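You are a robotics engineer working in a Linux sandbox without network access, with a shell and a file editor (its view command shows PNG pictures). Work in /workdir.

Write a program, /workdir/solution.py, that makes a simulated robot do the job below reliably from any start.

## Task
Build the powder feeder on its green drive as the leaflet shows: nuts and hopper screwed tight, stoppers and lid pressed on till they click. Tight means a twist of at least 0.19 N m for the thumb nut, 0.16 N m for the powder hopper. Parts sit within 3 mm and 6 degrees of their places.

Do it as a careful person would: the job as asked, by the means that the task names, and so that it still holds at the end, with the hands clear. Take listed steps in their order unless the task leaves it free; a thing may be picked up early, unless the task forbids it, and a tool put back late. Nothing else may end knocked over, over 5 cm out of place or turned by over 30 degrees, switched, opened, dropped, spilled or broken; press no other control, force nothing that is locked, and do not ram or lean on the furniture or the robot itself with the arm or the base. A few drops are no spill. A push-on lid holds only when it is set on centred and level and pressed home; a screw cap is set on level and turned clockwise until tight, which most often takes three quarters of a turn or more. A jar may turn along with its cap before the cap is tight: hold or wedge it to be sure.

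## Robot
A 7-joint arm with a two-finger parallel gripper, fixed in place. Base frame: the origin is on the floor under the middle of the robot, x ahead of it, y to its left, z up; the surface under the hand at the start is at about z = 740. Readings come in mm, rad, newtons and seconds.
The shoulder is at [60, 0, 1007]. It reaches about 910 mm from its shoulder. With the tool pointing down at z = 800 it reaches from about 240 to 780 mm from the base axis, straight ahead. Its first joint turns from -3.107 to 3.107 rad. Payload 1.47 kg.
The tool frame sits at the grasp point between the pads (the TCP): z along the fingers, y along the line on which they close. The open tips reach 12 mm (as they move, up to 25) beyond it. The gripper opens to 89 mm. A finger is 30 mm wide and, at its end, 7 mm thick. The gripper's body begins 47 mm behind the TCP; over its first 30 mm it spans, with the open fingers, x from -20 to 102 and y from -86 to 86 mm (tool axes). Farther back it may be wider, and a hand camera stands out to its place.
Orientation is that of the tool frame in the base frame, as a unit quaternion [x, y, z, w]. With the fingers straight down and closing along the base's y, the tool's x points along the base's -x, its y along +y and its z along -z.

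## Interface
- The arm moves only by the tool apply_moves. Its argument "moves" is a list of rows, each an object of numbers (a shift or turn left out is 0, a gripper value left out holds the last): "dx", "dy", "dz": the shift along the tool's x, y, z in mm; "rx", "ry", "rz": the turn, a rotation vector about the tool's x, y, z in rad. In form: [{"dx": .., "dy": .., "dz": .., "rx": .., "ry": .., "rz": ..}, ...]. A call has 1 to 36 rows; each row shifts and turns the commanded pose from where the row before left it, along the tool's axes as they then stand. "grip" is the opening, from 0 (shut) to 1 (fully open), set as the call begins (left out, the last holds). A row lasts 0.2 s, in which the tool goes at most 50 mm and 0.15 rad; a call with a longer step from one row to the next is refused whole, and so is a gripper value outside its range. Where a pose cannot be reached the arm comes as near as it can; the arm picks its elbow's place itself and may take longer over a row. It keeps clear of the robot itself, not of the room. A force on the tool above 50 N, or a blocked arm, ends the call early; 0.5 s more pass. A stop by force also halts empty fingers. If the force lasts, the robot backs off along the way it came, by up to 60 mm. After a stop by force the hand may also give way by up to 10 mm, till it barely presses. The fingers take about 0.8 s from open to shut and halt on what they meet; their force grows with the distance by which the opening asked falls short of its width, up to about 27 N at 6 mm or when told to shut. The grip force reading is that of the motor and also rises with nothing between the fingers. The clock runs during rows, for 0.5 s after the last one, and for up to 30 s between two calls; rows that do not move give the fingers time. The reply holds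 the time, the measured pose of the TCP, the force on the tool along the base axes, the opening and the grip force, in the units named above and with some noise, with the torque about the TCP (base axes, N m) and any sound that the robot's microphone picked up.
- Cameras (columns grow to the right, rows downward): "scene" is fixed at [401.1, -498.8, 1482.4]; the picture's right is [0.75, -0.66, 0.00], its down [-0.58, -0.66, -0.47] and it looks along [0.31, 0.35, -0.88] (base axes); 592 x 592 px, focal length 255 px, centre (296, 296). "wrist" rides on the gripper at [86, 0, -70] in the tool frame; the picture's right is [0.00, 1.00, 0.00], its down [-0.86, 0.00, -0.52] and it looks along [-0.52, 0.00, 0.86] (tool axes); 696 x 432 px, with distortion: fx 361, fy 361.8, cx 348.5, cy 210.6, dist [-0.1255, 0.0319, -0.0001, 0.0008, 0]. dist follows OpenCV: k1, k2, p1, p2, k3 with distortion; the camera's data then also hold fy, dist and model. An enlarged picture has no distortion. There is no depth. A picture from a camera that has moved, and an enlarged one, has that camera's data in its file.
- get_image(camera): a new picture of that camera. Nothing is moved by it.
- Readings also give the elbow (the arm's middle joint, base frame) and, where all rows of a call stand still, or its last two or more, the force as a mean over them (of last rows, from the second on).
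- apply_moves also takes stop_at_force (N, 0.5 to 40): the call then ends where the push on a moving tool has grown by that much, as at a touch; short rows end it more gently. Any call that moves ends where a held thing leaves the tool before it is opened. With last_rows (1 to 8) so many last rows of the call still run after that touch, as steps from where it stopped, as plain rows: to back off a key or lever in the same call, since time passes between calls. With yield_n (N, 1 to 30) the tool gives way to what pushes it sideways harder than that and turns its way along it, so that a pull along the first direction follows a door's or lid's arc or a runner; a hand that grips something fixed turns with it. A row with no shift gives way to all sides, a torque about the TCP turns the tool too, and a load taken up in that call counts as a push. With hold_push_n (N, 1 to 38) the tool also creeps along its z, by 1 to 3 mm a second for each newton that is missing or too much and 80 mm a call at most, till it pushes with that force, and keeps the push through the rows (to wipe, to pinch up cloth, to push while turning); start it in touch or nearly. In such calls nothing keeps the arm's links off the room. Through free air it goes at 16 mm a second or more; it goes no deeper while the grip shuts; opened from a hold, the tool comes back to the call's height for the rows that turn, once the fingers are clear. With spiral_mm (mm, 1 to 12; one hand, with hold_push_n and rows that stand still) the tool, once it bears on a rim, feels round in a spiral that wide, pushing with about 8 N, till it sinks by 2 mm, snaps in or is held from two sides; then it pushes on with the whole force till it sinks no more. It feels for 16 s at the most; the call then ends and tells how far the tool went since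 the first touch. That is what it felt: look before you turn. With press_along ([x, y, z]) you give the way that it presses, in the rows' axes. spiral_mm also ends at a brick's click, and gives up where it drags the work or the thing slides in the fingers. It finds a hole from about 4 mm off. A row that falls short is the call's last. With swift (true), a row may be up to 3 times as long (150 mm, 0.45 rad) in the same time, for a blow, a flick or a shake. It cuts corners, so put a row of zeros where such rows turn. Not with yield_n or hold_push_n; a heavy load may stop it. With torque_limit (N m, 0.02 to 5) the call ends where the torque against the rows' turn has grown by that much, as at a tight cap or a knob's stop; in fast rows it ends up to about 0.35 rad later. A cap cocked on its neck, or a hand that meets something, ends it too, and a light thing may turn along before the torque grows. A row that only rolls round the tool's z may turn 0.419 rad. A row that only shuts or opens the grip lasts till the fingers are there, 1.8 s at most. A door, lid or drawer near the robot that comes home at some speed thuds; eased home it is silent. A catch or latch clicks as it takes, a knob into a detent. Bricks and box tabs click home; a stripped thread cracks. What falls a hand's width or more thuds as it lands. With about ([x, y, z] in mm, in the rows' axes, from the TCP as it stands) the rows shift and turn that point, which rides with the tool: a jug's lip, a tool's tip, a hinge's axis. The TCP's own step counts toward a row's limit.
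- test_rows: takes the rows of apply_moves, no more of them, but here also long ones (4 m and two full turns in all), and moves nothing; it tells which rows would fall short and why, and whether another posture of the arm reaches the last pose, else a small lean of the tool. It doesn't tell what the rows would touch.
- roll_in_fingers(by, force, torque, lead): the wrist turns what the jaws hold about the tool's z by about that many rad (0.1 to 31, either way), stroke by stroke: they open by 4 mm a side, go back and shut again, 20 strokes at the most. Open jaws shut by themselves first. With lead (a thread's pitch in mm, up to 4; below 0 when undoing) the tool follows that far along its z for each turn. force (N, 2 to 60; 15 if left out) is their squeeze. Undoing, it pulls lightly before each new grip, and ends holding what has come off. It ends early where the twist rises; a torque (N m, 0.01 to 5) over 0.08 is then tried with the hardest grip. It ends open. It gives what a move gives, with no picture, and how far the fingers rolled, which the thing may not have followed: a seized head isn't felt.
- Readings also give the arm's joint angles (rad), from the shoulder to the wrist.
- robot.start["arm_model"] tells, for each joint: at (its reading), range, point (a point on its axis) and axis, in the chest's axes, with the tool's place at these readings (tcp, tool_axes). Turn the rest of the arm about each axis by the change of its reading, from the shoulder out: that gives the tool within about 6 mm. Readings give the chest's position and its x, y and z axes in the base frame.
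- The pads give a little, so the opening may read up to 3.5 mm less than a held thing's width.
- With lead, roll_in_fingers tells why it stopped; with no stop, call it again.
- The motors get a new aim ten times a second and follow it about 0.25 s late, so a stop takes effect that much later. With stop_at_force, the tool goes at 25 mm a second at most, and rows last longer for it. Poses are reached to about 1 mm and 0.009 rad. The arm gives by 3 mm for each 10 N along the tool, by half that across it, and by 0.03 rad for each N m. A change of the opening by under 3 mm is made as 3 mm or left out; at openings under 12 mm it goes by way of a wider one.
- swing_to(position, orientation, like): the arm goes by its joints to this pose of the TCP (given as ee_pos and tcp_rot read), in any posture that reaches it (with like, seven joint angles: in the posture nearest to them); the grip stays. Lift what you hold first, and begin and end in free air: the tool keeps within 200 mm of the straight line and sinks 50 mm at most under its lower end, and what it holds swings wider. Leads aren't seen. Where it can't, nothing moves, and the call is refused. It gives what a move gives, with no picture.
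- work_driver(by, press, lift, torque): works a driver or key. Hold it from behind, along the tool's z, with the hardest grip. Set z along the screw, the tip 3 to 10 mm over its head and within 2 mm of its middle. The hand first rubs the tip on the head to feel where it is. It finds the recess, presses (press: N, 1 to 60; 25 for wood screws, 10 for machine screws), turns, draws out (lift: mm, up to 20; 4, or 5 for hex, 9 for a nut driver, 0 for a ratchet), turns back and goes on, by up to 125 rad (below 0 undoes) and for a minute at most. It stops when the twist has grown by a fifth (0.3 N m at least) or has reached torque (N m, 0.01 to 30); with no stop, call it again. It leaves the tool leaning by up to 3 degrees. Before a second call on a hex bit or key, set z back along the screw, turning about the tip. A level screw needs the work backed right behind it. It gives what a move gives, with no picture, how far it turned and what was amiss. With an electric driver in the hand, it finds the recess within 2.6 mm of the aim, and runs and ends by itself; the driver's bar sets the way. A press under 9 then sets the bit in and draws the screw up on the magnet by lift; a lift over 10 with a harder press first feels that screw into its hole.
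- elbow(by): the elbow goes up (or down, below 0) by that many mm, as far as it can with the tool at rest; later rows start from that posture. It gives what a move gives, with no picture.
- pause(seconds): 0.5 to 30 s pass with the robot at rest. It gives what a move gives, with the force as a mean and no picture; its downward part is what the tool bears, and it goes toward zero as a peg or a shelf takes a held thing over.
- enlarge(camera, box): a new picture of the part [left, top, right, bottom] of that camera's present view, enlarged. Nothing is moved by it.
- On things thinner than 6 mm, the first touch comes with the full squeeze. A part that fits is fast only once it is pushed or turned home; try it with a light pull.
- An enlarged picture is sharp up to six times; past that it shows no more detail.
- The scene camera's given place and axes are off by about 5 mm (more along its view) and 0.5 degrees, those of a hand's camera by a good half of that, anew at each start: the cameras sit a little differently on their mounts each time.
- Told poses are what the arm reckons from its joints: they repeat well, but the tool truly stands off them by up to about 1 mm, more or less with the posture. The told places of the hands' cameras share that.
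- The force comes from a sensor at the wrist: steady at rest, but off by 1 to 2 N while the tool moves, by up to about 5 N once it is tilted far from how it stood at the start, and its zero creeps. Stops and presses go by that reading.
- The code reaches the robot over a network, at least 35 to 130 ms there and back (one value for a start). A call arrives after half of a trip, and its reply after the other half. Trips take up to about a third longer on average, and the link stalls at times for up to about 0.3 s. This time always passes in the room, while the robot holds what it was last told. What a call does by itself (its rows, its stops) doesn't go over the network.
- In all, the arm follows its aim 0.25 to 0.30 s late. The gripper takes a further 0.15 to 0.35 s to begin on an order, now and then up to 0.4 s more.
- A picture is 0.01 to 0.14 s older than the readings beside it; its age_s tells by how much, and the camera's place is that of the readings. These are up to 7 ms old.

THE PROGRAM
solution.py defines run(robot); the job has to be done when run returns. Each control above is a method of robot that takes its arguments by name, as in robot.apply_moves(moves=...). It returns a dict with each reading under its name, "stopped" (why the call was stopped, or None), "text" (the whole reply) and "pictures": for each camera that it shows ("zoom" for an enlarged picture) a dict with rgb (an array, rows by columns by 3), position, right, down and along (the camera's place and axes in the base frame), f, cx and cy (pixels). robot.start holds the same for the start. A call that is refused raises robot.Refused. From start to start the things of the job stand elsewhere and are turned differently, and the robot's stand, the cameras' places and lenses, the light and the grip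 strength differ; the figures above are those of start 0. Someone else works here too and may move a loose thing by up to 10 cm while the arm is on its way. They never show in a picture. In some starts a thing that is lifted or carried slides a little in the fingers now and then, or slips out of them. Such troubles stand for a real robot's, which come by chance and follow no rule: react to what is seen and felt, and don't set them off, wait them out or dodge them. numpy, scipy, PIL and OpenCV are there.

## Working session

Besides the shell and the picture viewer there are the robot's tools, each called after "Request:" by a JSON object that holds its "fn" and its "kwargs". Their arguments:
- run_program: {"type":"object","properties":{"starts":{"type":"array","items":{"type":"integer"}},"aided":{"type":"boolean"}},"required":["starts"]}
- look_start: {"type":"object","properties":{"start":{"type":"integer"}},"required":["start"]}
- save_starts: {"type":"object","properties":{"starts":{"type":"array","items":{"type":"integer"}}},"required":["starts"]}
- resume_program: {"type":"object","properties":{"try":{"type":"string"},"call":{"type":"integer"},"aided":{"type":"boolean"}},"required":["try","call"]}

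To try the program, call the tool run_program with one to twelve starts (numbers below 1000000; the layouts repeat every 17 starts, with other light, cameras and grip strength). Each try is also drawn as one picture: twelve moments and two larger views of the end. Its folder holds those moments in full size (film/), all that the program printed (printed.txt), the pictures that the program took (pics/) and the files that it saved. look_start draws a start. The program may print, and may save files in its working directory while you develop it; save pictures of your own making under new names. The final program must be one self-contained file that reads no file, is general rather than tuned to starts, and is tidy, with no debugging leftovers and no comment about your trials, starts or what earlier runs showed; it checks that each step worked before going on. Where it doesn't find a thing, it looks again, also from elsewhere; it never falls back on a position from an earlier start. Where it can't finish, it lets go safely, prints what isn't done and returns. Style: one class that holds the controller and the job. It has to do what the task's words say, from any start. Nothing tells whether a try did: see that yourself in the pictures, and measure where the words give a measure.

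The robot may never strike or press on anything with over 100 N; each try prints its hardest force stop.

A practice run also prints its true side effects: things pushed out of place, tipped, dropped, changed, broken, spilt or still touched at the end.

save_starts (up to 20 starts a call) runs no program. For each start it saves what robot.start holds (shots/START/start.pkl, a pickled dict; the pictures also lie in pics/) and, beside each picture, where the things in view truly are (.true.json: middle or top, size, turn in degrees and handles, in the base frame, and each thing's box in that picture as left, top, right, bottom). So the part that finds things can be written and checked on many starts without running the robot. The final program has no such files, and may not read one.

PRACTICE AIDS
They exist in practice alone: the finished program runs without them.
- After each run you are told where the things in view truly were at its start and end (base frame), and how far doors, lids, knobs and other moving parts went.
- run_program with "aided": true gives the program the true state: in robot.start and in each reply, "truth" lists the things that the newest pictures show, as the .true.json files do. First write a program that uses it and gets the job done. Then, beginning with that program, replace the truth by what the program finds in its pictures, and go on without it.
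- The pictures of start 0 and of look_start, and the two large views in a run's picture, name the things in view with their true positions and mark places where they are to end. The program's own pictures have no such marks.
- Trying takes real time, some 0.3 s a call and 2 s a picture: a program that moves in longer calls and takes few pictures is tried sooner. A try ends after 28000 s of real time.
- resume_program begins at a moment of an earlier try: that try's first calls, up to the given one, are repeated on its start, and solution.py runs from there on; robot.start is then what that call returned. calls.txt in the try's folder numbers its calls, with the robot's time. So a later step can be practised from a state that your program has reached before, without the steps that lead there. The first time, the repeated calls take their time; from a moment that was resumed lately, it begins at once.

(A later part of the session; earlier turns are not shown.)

```bash
cd /workdir && sed -n 1,420p dev/main.py
```

```text
"""Builds the powder feeder on its green drive, in the order of the leaflet.

Lengths are in mm. A pose is a 4 x 4 matrix; a part's frame has its origin in the
middle of its underside and z up along its axis.
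"""
from contextlib import suppress
from itertools import product
from types import SimpleNamespace as Record

import cv2
import numpy as np
from scipy import ndimage
from scipy.optimize import least_squares
from scipy.spatial import KDTree
from scipy.spatial.transform import Rotation

UP = np.array([0.0, 0.0, 1.0])
BENCH = 740.0
LOOKOUT = BENCH + 330
WITHIN_REACH = ((380, 980), (-560, 560))
FULL_GAP = 88.8
FINGER_HALF_WIDTH = 15.5


# ---------------------------------------------------------------- geometry

def unit(v):
    return np.asarray(v, float) / (np.linalg.norm(v, axis=-1, keepdims=True) + 1e-12)


def shift(x=0.0, y=0.0, z=0.0):
    pose = np.eye(4)
    pose[:3, 3] = x, y, z
    return pose


def turn(x=0.0, y=0.0, z=0.0):
    """The pose that turns by a rotation vector, in degrees."""
    pose = np.eye(4)
    pose[:3, :3] = Rotation.from_rotvec([x, y, z], degrees=True).as_matrix()
    return pose


def nudge(six):
    return shift(*six[:3]) @ turn(*six[3:])


def apply(pose, points):
    return np.asarray(points, float) @ pose[:3, :3].T + pose[:3, 3]


def apply_each(poses, points):
    return points @ poses[:, :3, :3].transpose(0, 2, 1) + poses[:, None, :3, 3]


def inverse(pose):
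    return np.linalg.inv(pose)


def heading_of(v):
    return np.degrees(np.arctan2(v[1], v[0]))


def wrap(degrees):
    return (degrees + 180) % 360 - 180


def angle_between(a, b):
    return np.degrees(np.arccos(np.clip(unit(a) @ unit(b), -1, 1)))


def turn_between(a, b):
    return np.degrees(Rotation.from_matrix(a[:3, :3].T @ b[:3, :3]).magnitude())


def tilt_of(pose):
    return angle_between(pose[:3, 2], UP)


def downward(heading, lean=0.0):
    """Fingers down with the camera toward the heading, the tips leaning that way too."""
    return turn(z=heading) @ turn(y=-lean) @ turn(x=180)


HOME = shift(560, 0, LOOKOUT) @ downward(0, 10)


def between(a, b, share):
    spin = Rotation.from_matrix(a[:3, :3].T @ b[:3, :3]).as_rotvec(degrees=True)
    pose = a @ turn(*(spin * share))
    pose[:3, 3] += share * (b[:3, 3] - a[:3, 3])
    return pose


def circle(x, y, radius, z, spacing=1.2):
    """Points and tangents of a level circle."""
    count = int(np.clip(2 * np.pi * radius / spacing, 16, 120))
    a = (np.arange(count) + 0.5) * 2 * np.pi / count
    c, s = np.cos(a), np.sin(a)
    return np.c_[x + radius * c, y + radius * s, np.full(count, z)], np.c_[-s, c, 0 * a]


def segment(a, b, spacing=1.5):
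    """Points and tangents of a straight edge."""
    a, b = np.array(a, float), np.array(b, float)
    count = int(np.clip(np.linalg.norm(b - a) / spacing, 2, 40))
    share = (np.arange(count)[:, None] + 0.5) / count
    return a + share * (b - a), np.tile(unit(b - a), (count, 1))


def rectangle(x0, x1, y0, y1, z, spacing=1.5):
    corners = [(x0, y0, z), (x1, y0, z), (x1, y1, z), (x0, y1, z)]
    return [segment(corners[i - 1], corners[i], spacing) for i in range(4)]


def plate(x0, x1, y0, y1, z):
    return [segment((x, y0, z), (x, y1, z), 4) for x in np.linspace(x0, x1, (x1 - x0) // 4)]


# ---------------------------------------------------------------- the parts

def band(radius, low, top, endwise=False):
    """Where the pads take a part: across a band of that radius, or else by the band's two ends."""
    return Record(radius=radius, low=low, top=top, endwise=endwise, width=top - low if endwise else 2 * radius)


def shape(name, section, face, holds=(), marks=(), bulk=(), period=0, reversible=False):
    """A turned part.

    section: the (radius, height) corners of its cross-section.
    face: the height of its telling level face, then its coloured rings (colour, radii, x, y).
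    holds: the band by which it is fitted, then any by which it can be shifted when that is out of reach.
    marks: further edges that show on it; bulk: further edges that stand in the way.
    period: the turn about its axis after which it looks the same again; 0 if it is round.
    reversible: whether it is the same either way up.
    """
    section = np.array(section, float)
    solid = np.zeros((int(section[:, 1].max() * 10) + 3, int(section[:, 0].max() * 10) + 3), np.uint8)
    cv2.fillPoly(solid, [np.round(section * 10).astype(np.int32) + (0, 1)], 1)
    solid = ndimage.binary_erosion(solid, np.ones((3, 3)), border_value=1)
    shell = [edge[0] for edge in bulk]
    for a, b in zip(section, np.roll(section, -1, 0)):
        for radius, z in np.linspace(a, b, int(np.linalg.norm(b - a) / 10) + 1, endpoint=False):
            shell.append(circle(0, 0, radius, z, 6)[0])
    shell, (radius, height) = np.vstack(shell), section.max(0)
    return Record(name=name, face=face, section=section, solid=solid, holds=holds, period=period,
                  keyed=period >= 180, reversible=reversible, radius=radius, height=height,
                  edges=[circle(0, 0, r, z) for r, z in section if r > 0] + list(marks), shell=shell,
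                  size=2 * np.linalg.norm(shell - height / 2 * UP, axis=1).max(),
                  stands=shell[shell[:, 2] < 1.5, 0].max() > height / 6, lies=height > shell[:, 0].max())


def washer_section(bore, radius):
    return [(bore, .5), (bore + .5, 0), (radius - .4, 0), (radius, .4),
            (radius, 3.6), (radius - .4, 4), (bore + .5, 4), (bore, 3.5)]


def fin_edges():
    for angle in range(0, 360, 60):
        for y in (-1.55, 1.55):
            yield segment(*apply(turn(z=angle), [(5, y, 56.6), (21.4, y, 56.6)]), 2.5)


DRIVE_HEIGHT = 40.0
TRAY_HEIGHT, PEG_HEIGHT = 22.0, 8.0
PLATTER_TOP = 4.0
STUD_Y, STUD_TOP = 61.0, 54.0
COVER_THICKNESS = 8.0
NECK_X = 16.0
NUT_TORQUE, HOPPER_TORQUE = 0.19, 0.16
SHOE_HOLES = {'black': (-42, -17), 'white': (-42, 17)}
STOPPER_HOLES = {'red': (-53, -58), 'blue': (-53, 58)}
STUD_HOLES = [(-NECK_X, STUD_Y), (-NECK_X, -STUD_Y)]

DRIVE = shape(
    'drive', [(0, .5), (41, .5), (41, 1.8), (39.5, 4), (5, 4), (5, 22.1), (3.8, 23.6), (0, 23.6)],
    face=(2, ('metal', 8, 37, 0, 0), *[('green', 0, 12, x, y) for x in (-38, 38) for y in (-63, 63)]),
    marks=[circle(0, y, r, z, .4) for y in (STUD_Y, -STUD_Y) for r, z in ((2, STUD_TOP), (3, 52.5))],
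    bulk=plate(-56, 56, -81, 81, 0) + plate(-12, 12, -103, 103, 8 - DRIVE_HEIGHT)
    + [segment((0, y, 0), (0, y, STUD_TOP + 3), 4) for y in (STUD_Y, -STUD_Y)], period=180)
THRUST_WASHER = shape('white thrust washer', washer_section(5.3, 15.95),
                      face=(4, ('white', 7, 14, 0, 0)), holds=[band(16, -4, 4)], reversible=True)
BRASS_WASHER = shape('brass washer', washer_section(3.4, 9),
                     face=(4, ('brass', 4, 8, 0, 0)), holds=[band(9, -4, 4)], reversible=True)
DISC = shape(
    'metering disc',
    [(5.35, 0), (37.3, 0), (37.3, 3.8), (36.5, 4.6), (9.6, 5.2), (9.6, 14.25), (9, 14.85), (5.35, 14.85)],
    face=(4, ('brass', 14, 34, 0, 0)), holds=[band(9.6, 6, 15.4), band(37.3, -4, 4)])
RING = shape('chamber ring', [(41.6, .5), (49, .5), (49, 25.6), (42.5, 26), (41.7, 24.6)],
             face=(26, ('blue', 43, 48, 0, 0)), holds=[band(4.7, 15.5, 26)], reversible=True)
COVER = shape(
    'chamber cover', [(8, 8), (15, 8), (15, 23), (14.1, 24), (8.8, 24), (8, 23.1)],
    face=(8, *[('metal', 0, 20, 10, y) for y in (-50, 50)],
          *[(colour, 3, 9, *at) for colour, at in STOPPER_HOLES.items()]),
    marks=rectangle(-67, 35, -76, 76, 8)
    + [circle(*at, 3.5, 8, .6) for at in STUD_HOLES]
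    + [circle(*at, r, 8) for at in SHOE_HOLES.values() for r in (6.5, 12)]
    + [circle(*at, r, 8) for at in STOPPER_HOLES.values() for r in (3.5, 9)],
    bulk=plate(-67, 35, -76, 76, 8) + rectangle(-67, 35, -76, 76, 0, 6),
    holds=[band(15, 10, 24)], period=360)
NUT = shape(
    'thumb nut',
    [(3.35, 0), (6.75, 0), (6.75, 7.45), (12.4, 7.45), (12.4, 16.6), (12, 17), (4.15, 17), (3.35, 16.2)],
    face=(17, ('metal', 5, 11, 0, 0)), holds=[band(12.5, 9.5, 17), band(12.5, 0, 17, endwise=True)])
SHOES = {colour: shape(
    f'{colour} shoe', [(0, 0), (4.6, 0), (5.9, 1.3), (5.9, 19.6), (9, 19.6), (9, 34.4), (8.4, 35), (0, 35)],
    face=(35, (colour, 0, 7, 0, 0)), holds=[band(9, 24, 35), band(9, 0, 35, endwise=True)])
    for colour in SHOE_HOLES}
STOPPERS = {colour: shape(
    f'{colour} stopper',
    [(0, 0), (1, 0), (2.9, 2), (2.9, 8.5), (4.5, 8.5), (4.5, 14.3), (6.9, 14.3), (6.9, 27.5), (6.4, 28), (0, 28)],
    face=(28, (colour, 0, 5, 0, 0)), holds=[band(7, 16, 28), band(7, 0, 28, endwise=True)])
    for colour in STOPPER_HOLES}
HOPPER = shape(
    'powder hopper',
    [(15.5, 0), (19.15, 0), (19.15, 18.55), (26.95, 36.75), (26.95, 49.4), (26.95, 79.3), (26.95, 96),
     (23.9, 96), (23.9, 37), (8, 16), (8, 14), (15.5, 14)],
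    face=(96, ('metal', 0, 26, 0, 0)), holds=[band(27, 74, 96), band(27, 38, 60)])
STIRRER = shape(
    'stirrer',
    [(0, 57), (2.9, 57), (2.9, 78.2), (5.9, 78.2), (5.9, 101.5), (5.4, 102), (0, 102)],
    face=(102, ('red', 0, 5, 0, 0)), marks=fin_edges(),
    bulk=[circle(0, 0, r, z, 6) for r, z in ((3, 0), (7, 6), (3, 20), (22, 34), (22, 45), (22, 57))],
    holds=[band(6, 86, 102)], period=60)
LID = shape(
    'hopper lid', [(0, 1), (29.8, 1), (29.8, 13.2), (28.8, 14.2), (12, 14.2), (12, 33), (11, 34), (0, 34)],
    face=(14, ('black', 0, 27, 0, 0)), holds=[band(12, 18, 34), band(29.8, 1, 14)])


# The plainest things come first: what stands where they do cannot be another part.
KIT = [DRIVE, COVER, RING, DISC, HOPPER, LID, STIRRER, THRUST_WASHER, SHOES['white'], *STOPPERS.values(),
       BRASS_WASHER, BRASS_WASHER, NUT, NUT, SHOES['black']]


def middle_of(kind, pose):
    return apply(pose, (0, 0, kind.height / 2))


def lying_at(kind, spot, heading, tilt=90.0):
    """The pose of a part that rests on a spot, with its top tilted toward the heading."""
    pose = turn(z=heading) @ turn(y=tilt) @ shift(z=-kind.height / 2)
    return shift(*spot) @ shift(z=-apply(pose, kind.shell)[:, 2].min()) @ pose


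def is_seated(kind, pose, seat):
    turned = turn_between(pose, seat) if kind.keyed else tilt_of(pose)
    return turned < 5 and np.linalg.norm(middle_of(kind, pose) - middle_of(kind, seat)) < 2.5


def outline(kind, eye):
    """The edges of a part that show from the eye, as points and tangents in its frame."""
    edges = list(kind.edges)
    toward, away = np.arctan2(eye[1], eye[0]), np.hypot(eye[0], eye[1])
    for (r0, z0), (r1, z1) in zip(kind.section, np.roll(kind.section, -1, 0)):
        if z1 - z0 > 3:
            grazing = (r0 + (eye[2] - z0) * (r1 - r0) / (z1 - z0)) / max(away, 1e-6)
            for a in toward + np.arccos(grazing) * np.array([1, -1]) if abs(grazing) < 1 else ():
                c, s = np.cos(a), np.sin(a)
                edges.append(segment((r0 * c, r0 * s, z0), (r1 * c, r1 * s, z1), 1.0))
    points, tangents = (np.vstack(column) for column in zip(*edges))
    steps = np.r_[0.2:2:0.2, 2:110:1.0]
    rays = points[:, None] + unit(eye - points)[:, None] * steps[:, None]
    rows = np.clip(np.round(rays[..., 2] * 10) + 1, 0, kind.solid.shape[0] - 1).astype(int)
    columns = np.minimum(np.hypot(rays[..., 0], rays[..., 1]) * 10 + .5, kind.solid.shape[1] - 1)
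    shown = ~kind.solid[rows, columns.astype(int)].any(1)
    return points[shown], tangents[shown]


# ---------------------------------------------------------------- the hand

def tip_reach(gap):
    """How far the fingertips stand beyond the TCP."""
    return np.interp(gap, [0, 8, 26, 36, 53, 74, 88.8], [23.9, 24.4, 24.5, 23.8, 21.8, 17, 11.9])


def hand_boxes(gap):
    """The fingers and the gripper's body as boxes (low corner, high corner) in the tool frame."""
    g, tip = gap / 2, tip_reach(gap)
    finger = np.array([
        [(-16, g, tip - 42), (16, g + 8, tip + .3)],
        [(-10, g, tip - 42), (10, g + 14, tip - 9)],
        [(-15, g - 2, tip - 70), (15, g + 22, tip - 38)],
        [(-9, g + 10, tip - 95), (9, 57 + .35 * gap, tip - 52)]])
    other = np.sort(finger * (1, -1, 1), axis=1)
    body = np.array([
        [(-26, -53, -150), (26, 53, -47)], [(-38, -50, -285), (38, 50, -95)],
        [(-58, -16, -122), (-30, 16, -84)], [(35, -6, -132), (80, 6, -88)],
        [(74, -15, -103), (111, 15, -65)]])
    return np.concatenate([finger, other, body])


def lowest_tip(pose, gap):
    """The lowest corner of the fingertips."""
    corners = apply(pose, [(x, y, tip_reach(gap)) for x in (-FINGER_HALF_WIDTH, FINGER_HALF_WIDTH)
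                           for y in (-gap / 2 - 7, gap / 2 + 7)])
    return corners[:, 2].min()


def behind_fingers(view, points):
    """Which points the fingers hide from the hand camera."""
    to_tool = inverse(view.tool)
    eye = apply(to_tool, view.pose[:3, 3])
    rays = (apply(to_tool, points) - eye)[..., None, None, :]
    share = (hand_boxes(view.gap - 1.6)[:8] - eye) / np.where(np.abs(rays) < 1e-6, 1e-6, rays)
    enter, leave = share.min(-2).max(-1), share.max(-2).min(-1)
    return ((enter < leave) & (enter < 1) & (leave > 0)).any(-1)


# ---------------------------------------------------------------- pictures

def camera_pose(picture):
    pose = shift(*picture['position'])
    axes = np.array([picture['right'], picture['down'], picture['along']], float).T
    pose[:3, :3] = Rotation.from_matrix(axes).as_matrix()
    return pose


def project(view, points):
    local = (np.asarray(points, float) - view.pose[:3, 3]) @ view.pose[:3, :3]
    depth = np.maximum(local[..., 2], 1)
    x, y = local[..., 0] / depth, local[..., 1] / depth
    if view.dist is not None:
        k1, k2, p1, p2 = view.dist[:4]
        r2 = x * x + y * y
        gain = 1 + k1 * r2 + k2 * r2 * r2
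        x, y = (x * gain + 2 * p1 * x * y + p2 * (r2 + 2 * x * x),
                y * gain + p1 * (r2 + 2 * y * y) + 2 * p2 * x * y)
    return np.stack([view.cx + view.fx * x, view.cy + view.fy * y], -1)


def in_picture(view, pixels, margin=0):
    size = np.array(view.rgb.shape[1::-1])
    return ((pixels >= margin) & (pixels <= size - 1 - margin)).all(-1)


def sample(image, pixels):
    flat = pixels.reshape(-1, 2).astype(np.float32)
    padded = np.vstack([flat, np.zeros((-len(flat) % 1024, 2), np.float32)]).reshape(-1, 1024, 2)
    values = cv2.remap(image, padded, None, cv2.INTER_LINEAR, borderValue=0)
    return values.reshape(-1, *image.shape[2:])[:len(flat)].reshape(pixels.shape[:-1] + image.shape[2:])


def edge_strength(view, pixels, normals, blur):
    """How much more the picture changes along the normals than across them, against its grain."""
    if blur not in view.slopes:
        image = np.sqrt(view.rgb.astype(np.float32) + 6)
        slopes = [ndimage.gaussian_filter(image, (blur, blur, 0), order=order)
                  for order in ((0, 1, 0), (1, 0, 0))]
        grain = 2.5 * np.median(np.abs(slopes[0][::3, ::3])) + 0.03 / blur
        view.slopes[blur] = np.concatenate(slopes, -1) / grain
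    slopes = view.slopes[blur]
    gx, gy = sample(slopes[..., :3].copy(), pixels), sample(slopes[..., 3:].copy(), pixels)
    nx, ny = normals[..., :1], normals[..., 1:]
    along = np.sqrt(((gx * nx + gy * ny) ** 2).mean(-1))
    across = np.sqrt(((gx * ny - gy * nx) ** 2).mean(-1))
    return np.maximum(along - across, 0)


def shown_edges(view, kind, pose):
    """A part's visible edge points, with their pixels and their normals in the picture."""
    points, tangents = outline(kind, apply(inverse(pose), view.pose[:3, 3]))
    pixels = project(view, apply(pose, points))
    along = unit(project(view, apply(pose, points + 0.1 * tangents)) - pixels)
    keep = in_picture(view, pixels, 4) & ~behind_fingers(view, apply(pose, points))
    return points[keep], pixels[keep], along[keep][:, ::-1] * (1, -1)


def pixel_size(view, point):
    return (np.asarray(point) - view.pose[:3, 3]) @ view.pose[:3, 2] / view.fx


def edge_scores(view, points, normals, trials, blur):
    """How well the picture bears out a part's edge points at each of the trial poses."""
    stride = len(points) // 250 + 1
    scores = []
    for batch in np.array_split(trials, len(trials) // 1500 + 1):
        pixels = project(view, apply_each(batch, points[::stride]))
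        strength = edge_strength(view, pixels, normals[::stride], blur)
        scores.append((strength / (strength + 3)).mean(1))
    return np.concatenate(scores)


def search(view, kind, pose, shifts=(), turns=()):
    """Searches, coarse to fine, up to the given shifts and turns about the part's top, either way."""
    ranges = np.array([(*v, 0, 0, 0) for v in shifts] + [(0, 0, 0, *v) for v in turns], float)
    while True:
        points, pixels, normals = shown_edges(view, kind, pose)
        if len(points) < 20:
            return pose
        probes = project(view, apply_each(moved(kind, pose, ranges / 50), points))
        spans = 50 * np.percentile(np.abs(((probes - pixels) * normals).sum(-1)), 90, axis=1) + 1e-6
        step = 1.0
        while np.prod(2 * np.round(spans / step) + 1) > 4000:
            step *= 1.15
        amounts = np.stack(np.meshgrid(*(steps_within(1, step / span) for span in spans)), -1)
        trials = moved(kind, pose, amounts.reshape(-1, len(spans)) @ ranges)
        blur = float(np.clip(2 ** np.round(np.log2(step * .75)), 1, 8))
        pose = trials[edge_scores(view, points, normals, trials, blur).argmax()]
        if step == 1:
            return pose
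        ranges = ranges * np.minimum(1.6 * step / spans, 1)[:, None]


def moved(kind, pose, changes):
    """The poses that a part has after these shifts and turns about its top."""
    top = apply(pose, (0, 0, kind.height))
    spins = Rotation.from_rotvec(changes[:, 3:], degrees=True).as_matrix()
    poses = np.tile(np.eye(4), (len(changes), 1, 1))
    poses[:, :3, :3] = spins @ pose[:3, :3]
    poses[:, :3, 3] = top + changes[:, :3] + spins @ (pose[:3, 3] - top)
    return poses


def steps_within(limit, step):
    count = int(limit / step + 0.5)
    return np.arange(-count, count + 1) * step


def sight(view, kind, pose):
    """The direction in which the camera sees a part's top."""
```

```bash
cd /workdir && sed -n 420,850p dev/main.py
```

```text
    """The direction in which the camera sees a part's top."""
    return unit(apply(pose, (0, 0, kind.height)) - view.pose[:3, 3])


def slide_search(view, kind, pose, radius, depth=0.0, spin=0.0):
    return search(view, kind, pose, [(radius, 0, 0), (0, radius, 0), depth * sight(view, kind, pose)], [spin * UP])


def match_edges(view, kind, pose, reach):
    """Pairs each visible edge point with the nearest edge in the picture."""
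    points, pixels, normals = shown_edges(view, kind, pose)
    if len(points) < 20:
        return Record(view=view, points=points[:0], pixels=pixels[:0], normals=normals[:0], count=20)
    offsets = np.arange(-reach, reach + 0.01, 0.25)
    strength = edge_strength(view, pixels[:, None] + offsets[:, None] * normals[:, None],
                             normals[:, None], 1.0)
    inner = strength[:, 1:-1]
    peaks = (inner >= strength[:, :-2]) & (inner > strength[:, 2:]) & (inner > 1.5)
    worth = np.where(peaks, np.sqrt(inner) / (1 + (2 * offsets[1:-1] / reach) ** 2), 0)
    found = peaks.any(1)
    pixels = pixels + offsets[1:-1][worth.argmax(1), None] * normals
    return Record(view=view, points=points[found], pixels=pixels[found], normals=normals[found],
                  count=len(points))


def misfit(match, pose):
    return ((project(match.view, apply(pose, match.points)) - match.pixels) * match.normals).sum(1)


def refine(views, kind, pose, freedom):
    """Fits a pose to the edges in some views. Gives it with the share of edges that agree.

    freedom: how far the pose may be expected to be off, in mm along and degrees about the part's axes.
    """
    start, amount, freedom = pose, np.zeros(6), np.array(freedom, float)

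    def misfits(pose):
        return np.concatenate([misfit(match, pose) for match in matches])

    for reach in (3.0, 2.0, 1.5):
        matches = [match_edges(view, kind, pose, reach) for view in views]
        if len(misfits(pose)) < 12:
            return start, 0.0
        amount = least_squares(lambda a: np.r_[misfits(start @ nudge(a * freedom)), a],
                               amount, loss='soft_l1', f_scale=0.5).x
        pose = start @ nudge(amount * freedom)
    return pose, (np.abs(misfits(pose)) < 1).sum() / sum(match.count for match in matches)


def better_fit(view, kind, poses, freedom):
    """The best of the fits that start from each of the poses."""
    return max((refine([view], kind, pose, freedom) for pose in poses), key=lambda fit: fit[1])


def shrunk(view, point, cell):
    """The view with coarser pixels, each that many mm wide at the point."""
    scale = min(pixel_size(view, point) / cell, 1)
    return Record(rgb=cv2.resize(view.rgb, None, fx=scale, fy=scale, interpolation=cv2.INTER_AREA),
                  fx=view.fx * scale, fy=view.fy * scale, cx=(view.cx + .5) * scale - .5,
                  cy=(view.cy + .5) * scale - .5, dist=view.dist, slopes={}, pose=view.pose, tool=view.tool,
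                  gap=view.gap)


def attitudes(kind, heading):
    """The ways in which a part may lie, about 12 degrees apart."""
    spins = heading + np.array((-8, 0, 8) if kind.keyed else np.arange(0, kind.period or 1, 20))
    for tilt in range(0, 37 if kind.keyed else 97 if kind.reversible else 181, 12):
        for a in np.linspace(0, 2 * np.pi, int(30 * np.sin(np.radians(tilt))) + 1, endpoint=False):
            for spin in spins:
                yield turn(tilt * np.cos(a), tilt * np.sin(a)) @ turn(z=spin)


def lie_of(views, kind, guess):
    """Tries every attitude of a part near a guessed pose. Gives the best pose with its share of edges."""
    middle, cell = middle_of(kind, guess), max(kind.size / 50, 0.5)
    levels = [[shrunk(view, middle, cell / finer) for view in views] for finer in (1, 2, 4)]
    steps = 1.5 * np.arange(-12, 13)
    offsets = np.stack(np.meshgrid(steps, steps), -1)[:, :, None]
    shifts = cell * np.stack(np.meshgrid(steps, steps, steps), -1).reshape(-1, 3)
    lookups = [(project(view, middle + shifts) - project(view, middle)) / 1.5 + 12 for view in levels[0]]
    found = []
    for attitude in attitudes(kind, heading_of(guess[:3, 0])):
        pose, scores = shift(*middle) @ attitude @ shift(z=-kind.height / 2), np.zeros(len(shifts))
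        for view, lookup in zip(levels[0], lookups):
            _, pixels, normals = shown_edges(view, kind, pose)
            stride = len(pixels) // 100 + 1
            if len(pixels) >= 20:
                strength = edge_strength(view, pixels[::stride] + offsets, normals[::stride], 1.0)
                scores += sample((strength / (strength + 3)).mean(-1).astype(np.float32), lookup)
        found.append((shift(*shifts[scores.argmax()]) @ pose, scores.max()))
    for count, level in zip((24, 12, 6), levels):
        found = [refine(level, kind, pose, (10, 10, 10, 10, 10, 10 if kind.period else 0))
                 for pose, _ in sorted(found, key=lambda fit: -fit[1])[:count] + [(guess, 0)]]
    return max(found, key=lambda fit: fit[1])


def meeting_point(eyes, points, trust=0.2):
    """The point nearest to the lines of sight from the eyes through the points, and its distance from them."""
    across = [np.eye(3) - np.outer(ray, ray) for ray in unit(np.array(points) - eyes)]
    rows = np.vstack(across + [trust * np.eye(3)])
    wanted = np.concatenate([a @ eye for a, eye in zip(across, eyes)] + [trust * np.mean(points, axis=0)])
    point = np.linalg.lstsq(rows, wanted, rcond=None)[0]
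    return point, np.linalg.norm(rows @ point - wanted)


# ---------------------------------------------------------------- finding things

CELL = 2.0
# Range of brightness, tint (red and blue over green) and its tolerance: logarithms, against the bench.
COLOURS = {
    'bench': ((-.5, .4), (0, 0), .06),
    'green': ((-.6, 0), (-.23, .01), .1),
    'tray': ((-.6, -.1), (.05, .15), .05),
    'metal': ((-.9, .9), (.12, .09), .06),
    'white': ((.25, .9), (.13, .05), .08),
    'black': ((-1.8, -.42), (.12, .1), .07),
    'brass': ((-.8, .6), (.33, -.65), .35),
    'red': ((-1.2, .1), (1, .03), .5),
    'blue': ((-1, .2), (-.2, .52), .25),
    'paper': ((0, .9), (.15, 0), .07)}


def hues(kind):
    return {'metal' if colour in ('white', 'black') else colour for colour, *_ in kind.face[1:]}


def level_grid(window, z, spacing=CELL):
    x, y = np.meshgrid(np.arange(*window[0], spacing), np.arange(*window[1], spacing), indexing='ij')
    return np.stack([x, y, np.full(x.shape, z)], -1)


def add_tones(view):
    """Adds the picture's colours against the bench's, and the mask of what the fingers leave clear."""
    clear = np.ones(view.rgb.shape[:2], np.uint8)
    for box in hand_boxes(view.gap)[:8]:
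        corners = np.stack(np.meshgrid(*box.T), -1).reshape(-1, 3)
        pixels = np.clip(project(view, apply(view.tool, corners)), -5000, 5000).astype(np.int32)
        cv2.fillConvexPoly(clear, cv2.convexHull(pixels), 0)
    view.clear = ndimage.binary_erosion(clear, iterations=10).astype(np.float32)
    tones = np.log(cv2.GaussianBlur(view.rgb.astype(np.float32), (0, 0), .7) + 8)
    pixels = project(view, level_grid(((420, 850), (-470, 350)), BENCH, 8))
    view.tones = tones - np.median(sample(tones, pixels[sample(view.clear, pixels) > .9]), axis=0)
    return view


def likeness(tones, colour):
    (dark, bright), (red, blue), tolerance = COLOURS[colour]
    r, g, b = np.moveaxis(tones, -1, 0)
    level = (r + g + b) / 3
    off = (((level - np.clip(level, dark, bright)) / .1) ** 2
           + ((r - g - red) ** 2 + (b - g - blue) ** 2) / tolerance ** 2)
    return 1 / (1 + off * off)


def laid_flat(views, grid):
    """Each view's tones on a level grid, with the cells that it sees."""
    for view in views:
        pixels = project(view, grid)
        seen = sample(view.clear, pixels) > .99
        if seen.any():
            yield sample(view.tones, pixels), seen


def evidence(views, grid, colours):
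    """Maps of some colours, and of the edges' doubled direction, as the views agree on them."""
    maps = np.zeros((len(colours) + 3, *grid.shape[:2]), np.float32)
    for tones, seen in laid_flat(views, grid):
        gx, gy = (cv2.Sobel(tones, -1, *order, scale=1 / 8) for order in ((0, 1), (1, 0)))
        xx, xy, yy = (np.einsum('ijk,ijk->ij', *pair) for pair in ((gx, gx), (gx, gy), (gy, gy)))
        power = xx + yy + .003
        maps += seen * np.array([*(likeness(tones, c) for c in colours), (xx - yy) / power, 2 * xy / power, seen])
    maps = maps[:-1] / (maps[-1] + .3)
    return dict(zip(colours, maps)), maps[-2:]


def face_score(kind, angle, colours, edges):
    """How well a part's face, turned by that angle, suits each cell of the maps."""
    height, *rings = kind.face
    half = int(np.linalg.norm(kind.shell[:, :2], axis=1).max() / CELL) + 2
    cells = apply(turn(z=-angle), level_grid([(-half * CELL, half * CELL + 1)] * 2, 0))
    score = 1.0
    for colour, inner, outer, x, y in rings:
        away = np.hypot(cells[..., 0] - x, cells[..., 1] - y)
        stencil = ((away >= inner) & (away <= outer)).astype(np.float32)
        score = score * np.maximum(correlate(colours[colour], stencil / stencil.sum()), 0) ** (1 / len(rings))
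    points, tangents = (apply(turn(z=angle), np.vstack(column)) for column in zip(*kind.edges))
    level = (np.abs(points[:, 2] - height) < 1.6) & (np.abs(tangents[:, 2]) < .1)
    doubled = 2 * np.arctan2(tangents[level, 1], tangents[level, 0])
    agreement = 0.0
    for field, weights in zip(edges, (-np.cos(doubled), -np.sin(doubled))):
        stencil = np.zeros(cells.shape[:2], np.float32)
        np.add.at(stencil, tuple((np.round(points[level, :2] / CELL).astype(int) + half).T), weights)
        agreement = agreement + correlate(field, stencil / level.sum())
    return score * np.maximum(agreement, 0)


def flank_score(kind, angle, colours, edges):
    """How well a part on its side, with its top toward that angle, suits each cell of the maps."""
    half = int(kind.size / 2 / CELL) + 3
    along, aside, _ = np.moveaxis(
        apply(turn(z=-angle), level_grid([(-half * CELL, half * CELL + 1)] * 2, 0)), -1, 0)
    widths = (kind.solid * np.arange(kind.solid.shape[1])).max(1) / 10
    width = np.interp(10 * (along + kind.height / 2), np.arange(len(widths)), widths, left=0, right=0)
    stencil = np.clip((width - np.abs(aside)) / CELL + .5, 0, width > 0).astype(np.float32)
    gx, gy = np.gradient(ndimage.gaussian_filter(stencil, .5))
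    agreement = (correlate(edges[0], gx * gx - gy * gy) + correlate(edges[1], 2 * gx * gy)) / (gx * gx + gy * gy).sum()
    return np.maximum(correlate(colours[kind.face[1][0]], stencil / stencil.sum()), 0) * np.maximum(agreement, 0)


def correlate(image, stencil):
    return cv2.filter2D(image, -1, stencil, borderType=cv2.BORDER_CONSTANT)


def sightings(views, kind, window, heights, lying=False):
    """The places in a window where a part seems to stand, or to lie, as (score, pose)."""
    found = []
    for z in heights:
        grid = level_grid(window, z + (kind.radius if lying else kind.face[0]))
        maps = evidence(views, grid, sorted({ring[0] for ring in kind.face[1:]}))
        for angle in (range(0, 360, 15) if lying
                      else np.arange(0, kind.period, 4) - kind.period / 2 if kind.keyed else (0,)):
            score = (flank_score if lying else face_score)(kind, angle, *maps)
            peaks = (score == cv2.dilate(score, np.ones((9, 9)))) & (score > max(.1, score.max() / 4))
            for peak, (x, y, _) in zip(score[peaks], grid[peaks]):
                spot = x, y, max(z, BENCH)
                found.append((peak, lying_at(kind, spot, angle) if lying else shift(*spot) @ turn(z=angle)))
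    return found


def straight_run(points, least):
    """The longest straight run among some points on the bench, if it has that many of them.

    Gives the points along it and its normal, which points away from the robot.
    """
    if len(points) < least:
        return None
    angles = np.radians(np.arange(0, 360, .5))
    normals = np.c_[np.cos(angles), np.sin(angles), 0 * angles]
    strips = np.maximum(points @ normals.T // 8, 0).astype(int)
    votes = np.array([np.convolve(np.bincount(column, minlength=200), (1, 1))[2:200] for column in strips.T])
    best, strip = np.unravel_index(votes.argmax(), votes.shape)
    run = points[np.abs(points @ normals[best] - 8 * (strip + 2)) < 9]
    if len(run) < least:
        return None
    middle = run.mean(0)
    along = np.linalg.svd(run - middle, full_matrices=False)[2][0]
    reach = (run - middle) @ along
    normal = np.cross(along, UP)
    return middle + np.arange(reach.min() - 20, reach.max() + 20, 12)[:, None] * along, normal * np.sign(normal @ middle)


def tray_top(views):
    """Points all over the top of the parts tray."""
    grid = level_grid(WITHIN_REACH, BENCH + TRAY_HEIGHT, 4)
    shown = ndimage.binary_opening(evidence(views, grid, ['tray'])[0]['tray'] > .5, np.ones((4, 4)))
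    patches, count = ndimage.label(ndimage.binary_dilation(shown, iterations=4))
    mask = np.zeros(shown.shape, np.uint8)
    if count:
        cells = np.argwhere(shown & (patches == np.bincount(patches[shown]).argmax()))[:, ::-1]
        cv2.fillConvexPoly(mask, np.round(cv2.boxPoints(cv2.minAreaRect(cells.astype(np.float32)))).astype(np.int32), 1)
    return np.vstack([grid[mask > 0], np.zeros((1, 3))])


def surroundings(views):
    """Points of what bounds the work place: the neighbour's side of the yellow line, the leaflet and the wall."""
    bearings = np.radians(np.arange(-65, 65, .6))
    rays = np.c_[np.cos(bearings), np.sin(bearings), 0 * bearings]
    grid = rays[:, None] * np.arange(350.0, 1120, 4)[:, None] + BENCH * UP
    flat = list(laid_flat(views, grid))
    seen = sum(mask for _, mask in flat)
    bench, paper, yellow = (sum(likeness(tones, colour) * mask for tones, mask in flat) / np.maximum(seen, 1)
                            for colour in ('bench', 'paper', 'brass'))
    patches, _ = ndimage.label(ndimage.binary_opening(bench > .4, np.ones((3, 3))))
    bench = (patches > 0) & (np.bincount(patches.ravel())[patches] > 1500)
    ends = {True: [], False: []}
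    for ray in np.flatnonzero(bench.any(1)):
        last = np.flatnonzero(bench[ray])[-1]
        if (seen[ray, last:last + 9] > 0).sum() == 9:
            ends[bool(paper[ray, last + 1:last + 6].max() > .8)].append(grid[ray, last])
    sheets = [np.zeros((1, 3))]
    for points, least, start, slope, extent in (
            (grid[yellow > .5], 80, (15, 60), (1, 0), 200),
            (np.array(ends[True]), 15, (-4, 0), (.57, .82), 330),
            (np.array(ends[False]), 15, (-4, 0), (0, 1), 700)):
        run = straight_run(points, least)
        if run is not None:
            for outward, up in start + np.arange(0, extent, 12)[:, None] * slope:
                sheets.append(run[0] + outward * run[1] + up * UP)
    return np.vstack(sheets)


# ---------------------------------------------------------------- controller and job

class FeederBuilder:
    """Drives the arm and builds the feeder."""

    def __init__(self, robot):
        self.robot = robot
        self.state = robot.start
        self.goal = self.tool()
        self.mount = np.zeros(6)
        self.lens = robot.start['pictures']['wrist']
        self.things = [Record(kind=kind, pose=None, last=np.zeros(3), fitted=False, upset=False, misses=[], failed=[])
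                       for kind in KIT]
        self.drive = self.things[0]
        self.room = self.tray = self.cup = self.pegs = self.bare = np.zeros((1, 3))
        self.held = self.hold = self.grip = self.seen = None
        self.clicked = False
        model = robot.start['arm_model']
        joints = np.array(model['point'], float)
        to_wrist = np.array(model['tool_axes']) @ (joints[4] - model['tcp'])
        self.shoulder = joints[1] + robot.start['chest position']
        self.wrist_back, self.wrist_aside = -to_wrist[2], np.hypot(*to_wrist[:2])
        self.upper_arm, self.forearm = np.linalg.norm(joints[3:5] - joints[[1, 3]], axis=1)
        self.crook = np.radians(angle_between(joints[4] - joints[3], model['axis'][4]))
        self.camera = inverse(self.tool()) @ camera_pose(self.lens)

    # ------------------------------------------------------------ moving

    def tool(self):
        pose = shift(*self.state['ee_pos'])
        pose[:3, :3] = Rotation.from_quat(self.state['tcp_rot']).as_matrix()
        return pose

    def gap(self):
        return self.state['finger_gap']

    def command(self, control, **arguments):
        self.state = getattr(self.robot, control)(**arguments)
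        self.clicked |= 'heard: snap' in self.state['text'] or 'heard: click' in self.state['text']

    def check_hold(self):
        """Raises LookupError if the held part has left the fingers."""
        if self.held and self.gap() < self.hold.width - 3.8:
            thing, self.held, self.goal = self.held, None, self.tool()
            thing.pose, thing.upset = self.goal @ self.grip, True
            raise LookupError(f'the {thing.kind.name} slipped out of the fingers')

    def follow(self, poses, step=45.0, swivel=8.0, rest=0, **options):
        """Goes through the poses in straight lines. Tells whether the tool got to the last."""
        rows, aims, at = [], [], self.goal
        for start, pose in zip([self.goal] + poses, poses):
            count = int(max(np.linalg.norm((pose - start)[:3, 3]) / step, turn_between(start, pose) / swivel) + 0.99)
            for index in range(count):
                # Rows are sent in round figures; what that leaves over is made up in the next one.
                change = inverse(at) @ between(start, pose, (index + 1) / count)
                values = np.r_[change[:3, 3].round(1), Rotation.from_matrix(change[:3, :3]).as_rotvec().round(3)]
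                rows.append(dict(zip(('dx', 'dy', 'dz', 'rx', 'ry', 'rz'), values.tolist())))
                at = at @ shift(*values[:3]) @ turn(*np.degrees(values[3:]))
                aims.append(at)
        rows += [{'dz': 0.0}] * rest
        aims += [at] * rest
        for first in range(0, len(rows), 36):
            self.command('apply_moves', moves=rows[first:first + 36], **options)
            self.goal = aims[first:first + 36][-1]
            self.check_hold()
            if self.state['stopped'] or 'out of reach' in self.state['text']:
                self.goal = self.tool()
                return False
        return True

    def go(self, poses, **options):
        """Follows the poses through free air, and raises LookupError if the tool stays short of the last."""
        if not self.follow(poses, **options) and (
                self.state['stopped'] or np.linalg.norm((self.tool() - poses[-1])[:3, 3]) > 4):
            raise LookupError('the arm did not get through')

    def settle(self, pose, tolerance=0.5):
        """Goes to a pose in free air and trims what the arm's servos leave over."""
        self.go([pose], step=20, rest=2)
        for _ in range(3):
            error = (pose - self.tool())[:3, 3]
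            if np.hypot(*error[:2]) < tolerance:
                break
            self.follow([shift(*(error * (0.7, 0.7, 0))) @ self.goal], rest=2)

    def set_gap(self, gap):
        self.follow([], rest=4, grip=float(np.clip(gap / FULL_GAP, 0, 1)))

    def feel_down(self, distance, force, step=1.0):
        """Lowers the tool by up to that distance. Tells whether it touched something."""
        return not self.follow([shift(z=-distance) @ self.goal], step=step, stop_at_force=force)

    def bearing(self, point):
        return heading_of(np.asarray(point)[:2] - self.shoulder[:2])

    def posture(self, pose):
        """How the arm stands, with its elbow up, at a pose of the tool."""
        axis, back = pose[:3, 2], pose[:3, 3] - self.wrist_back * pose[:3, 2]
        along = back - self.shoulder
        for _ in range(4):
            aside = unit(along - (along @ axis) * axis)
            wrist = back - self.wrist_aside * aside
            span = wrist - self.shoulder
            reach = np.sqrt(span @ span)
            corner = (self.forearm ** 2 + reach ** 2 - self.upper_arm ** 2) / (2 * self.forearm * reach)
            pitch = np.arcsin(span[2] / reach) - np.arccos(min(corner, 1)) - self.crook
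            level = unit(span * (1, 1, 0))
            along = np.cos(pitch) * level + np.sin(pitch) * UP
        downturn = axis @ (np.sin(pitch) * level - np.cos(pitch) * UP)
        return Record(wrist=wrist, along=along, stretched=reach > self.upper_arm + self.forearm - 9,
                      folded=along @ axis > 0.95 or downturn < -0.1, wound=aside @ pose[:3, 0] < -0.92)

    def reaches(self, pose):
        """Tells whether the arm takes a pose with room to spare in all its joints."""
        arm = self.posture(pose)
        return not (arm.stretched or arm.folded or arm.wound)

    def eased(self, pose):
        """The pose, drawn toward the shoulder and righted as far as the arm demands."""
        inward = unit((self.shoulder - pose[:3, 3]) * (1, 1, 0))
        for _ in range(100):
            arm = self.posture(pose)
            if arm.stretched:
                pose = shift(*(3 * inward)) @ pose
            elif arm.folded:
                pose = pose @ turn(*(2 * unit(np.cross(UP, inward @ pose[:3, :3]))))
            else:
                break
        return pose

    def obstacles(self, *ignored):
        shells = [apply(thing.pose, thing.kind.shell) for thing in self.things
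                  if thing.pose is not None and thing is not self.held
                  and not any(thing is other for other in ignored)]
        return np.vstack(shells + [self.room, self.tray, self.cup, self.pegs])

    def clearance(self, pose, gap, points):
        """The least distance, up to 25, of the hand, wrist and forearm from the points and the bench."""
        boxes = hand_boxes(gap)
        local = apply(inverse(pose), points)
```

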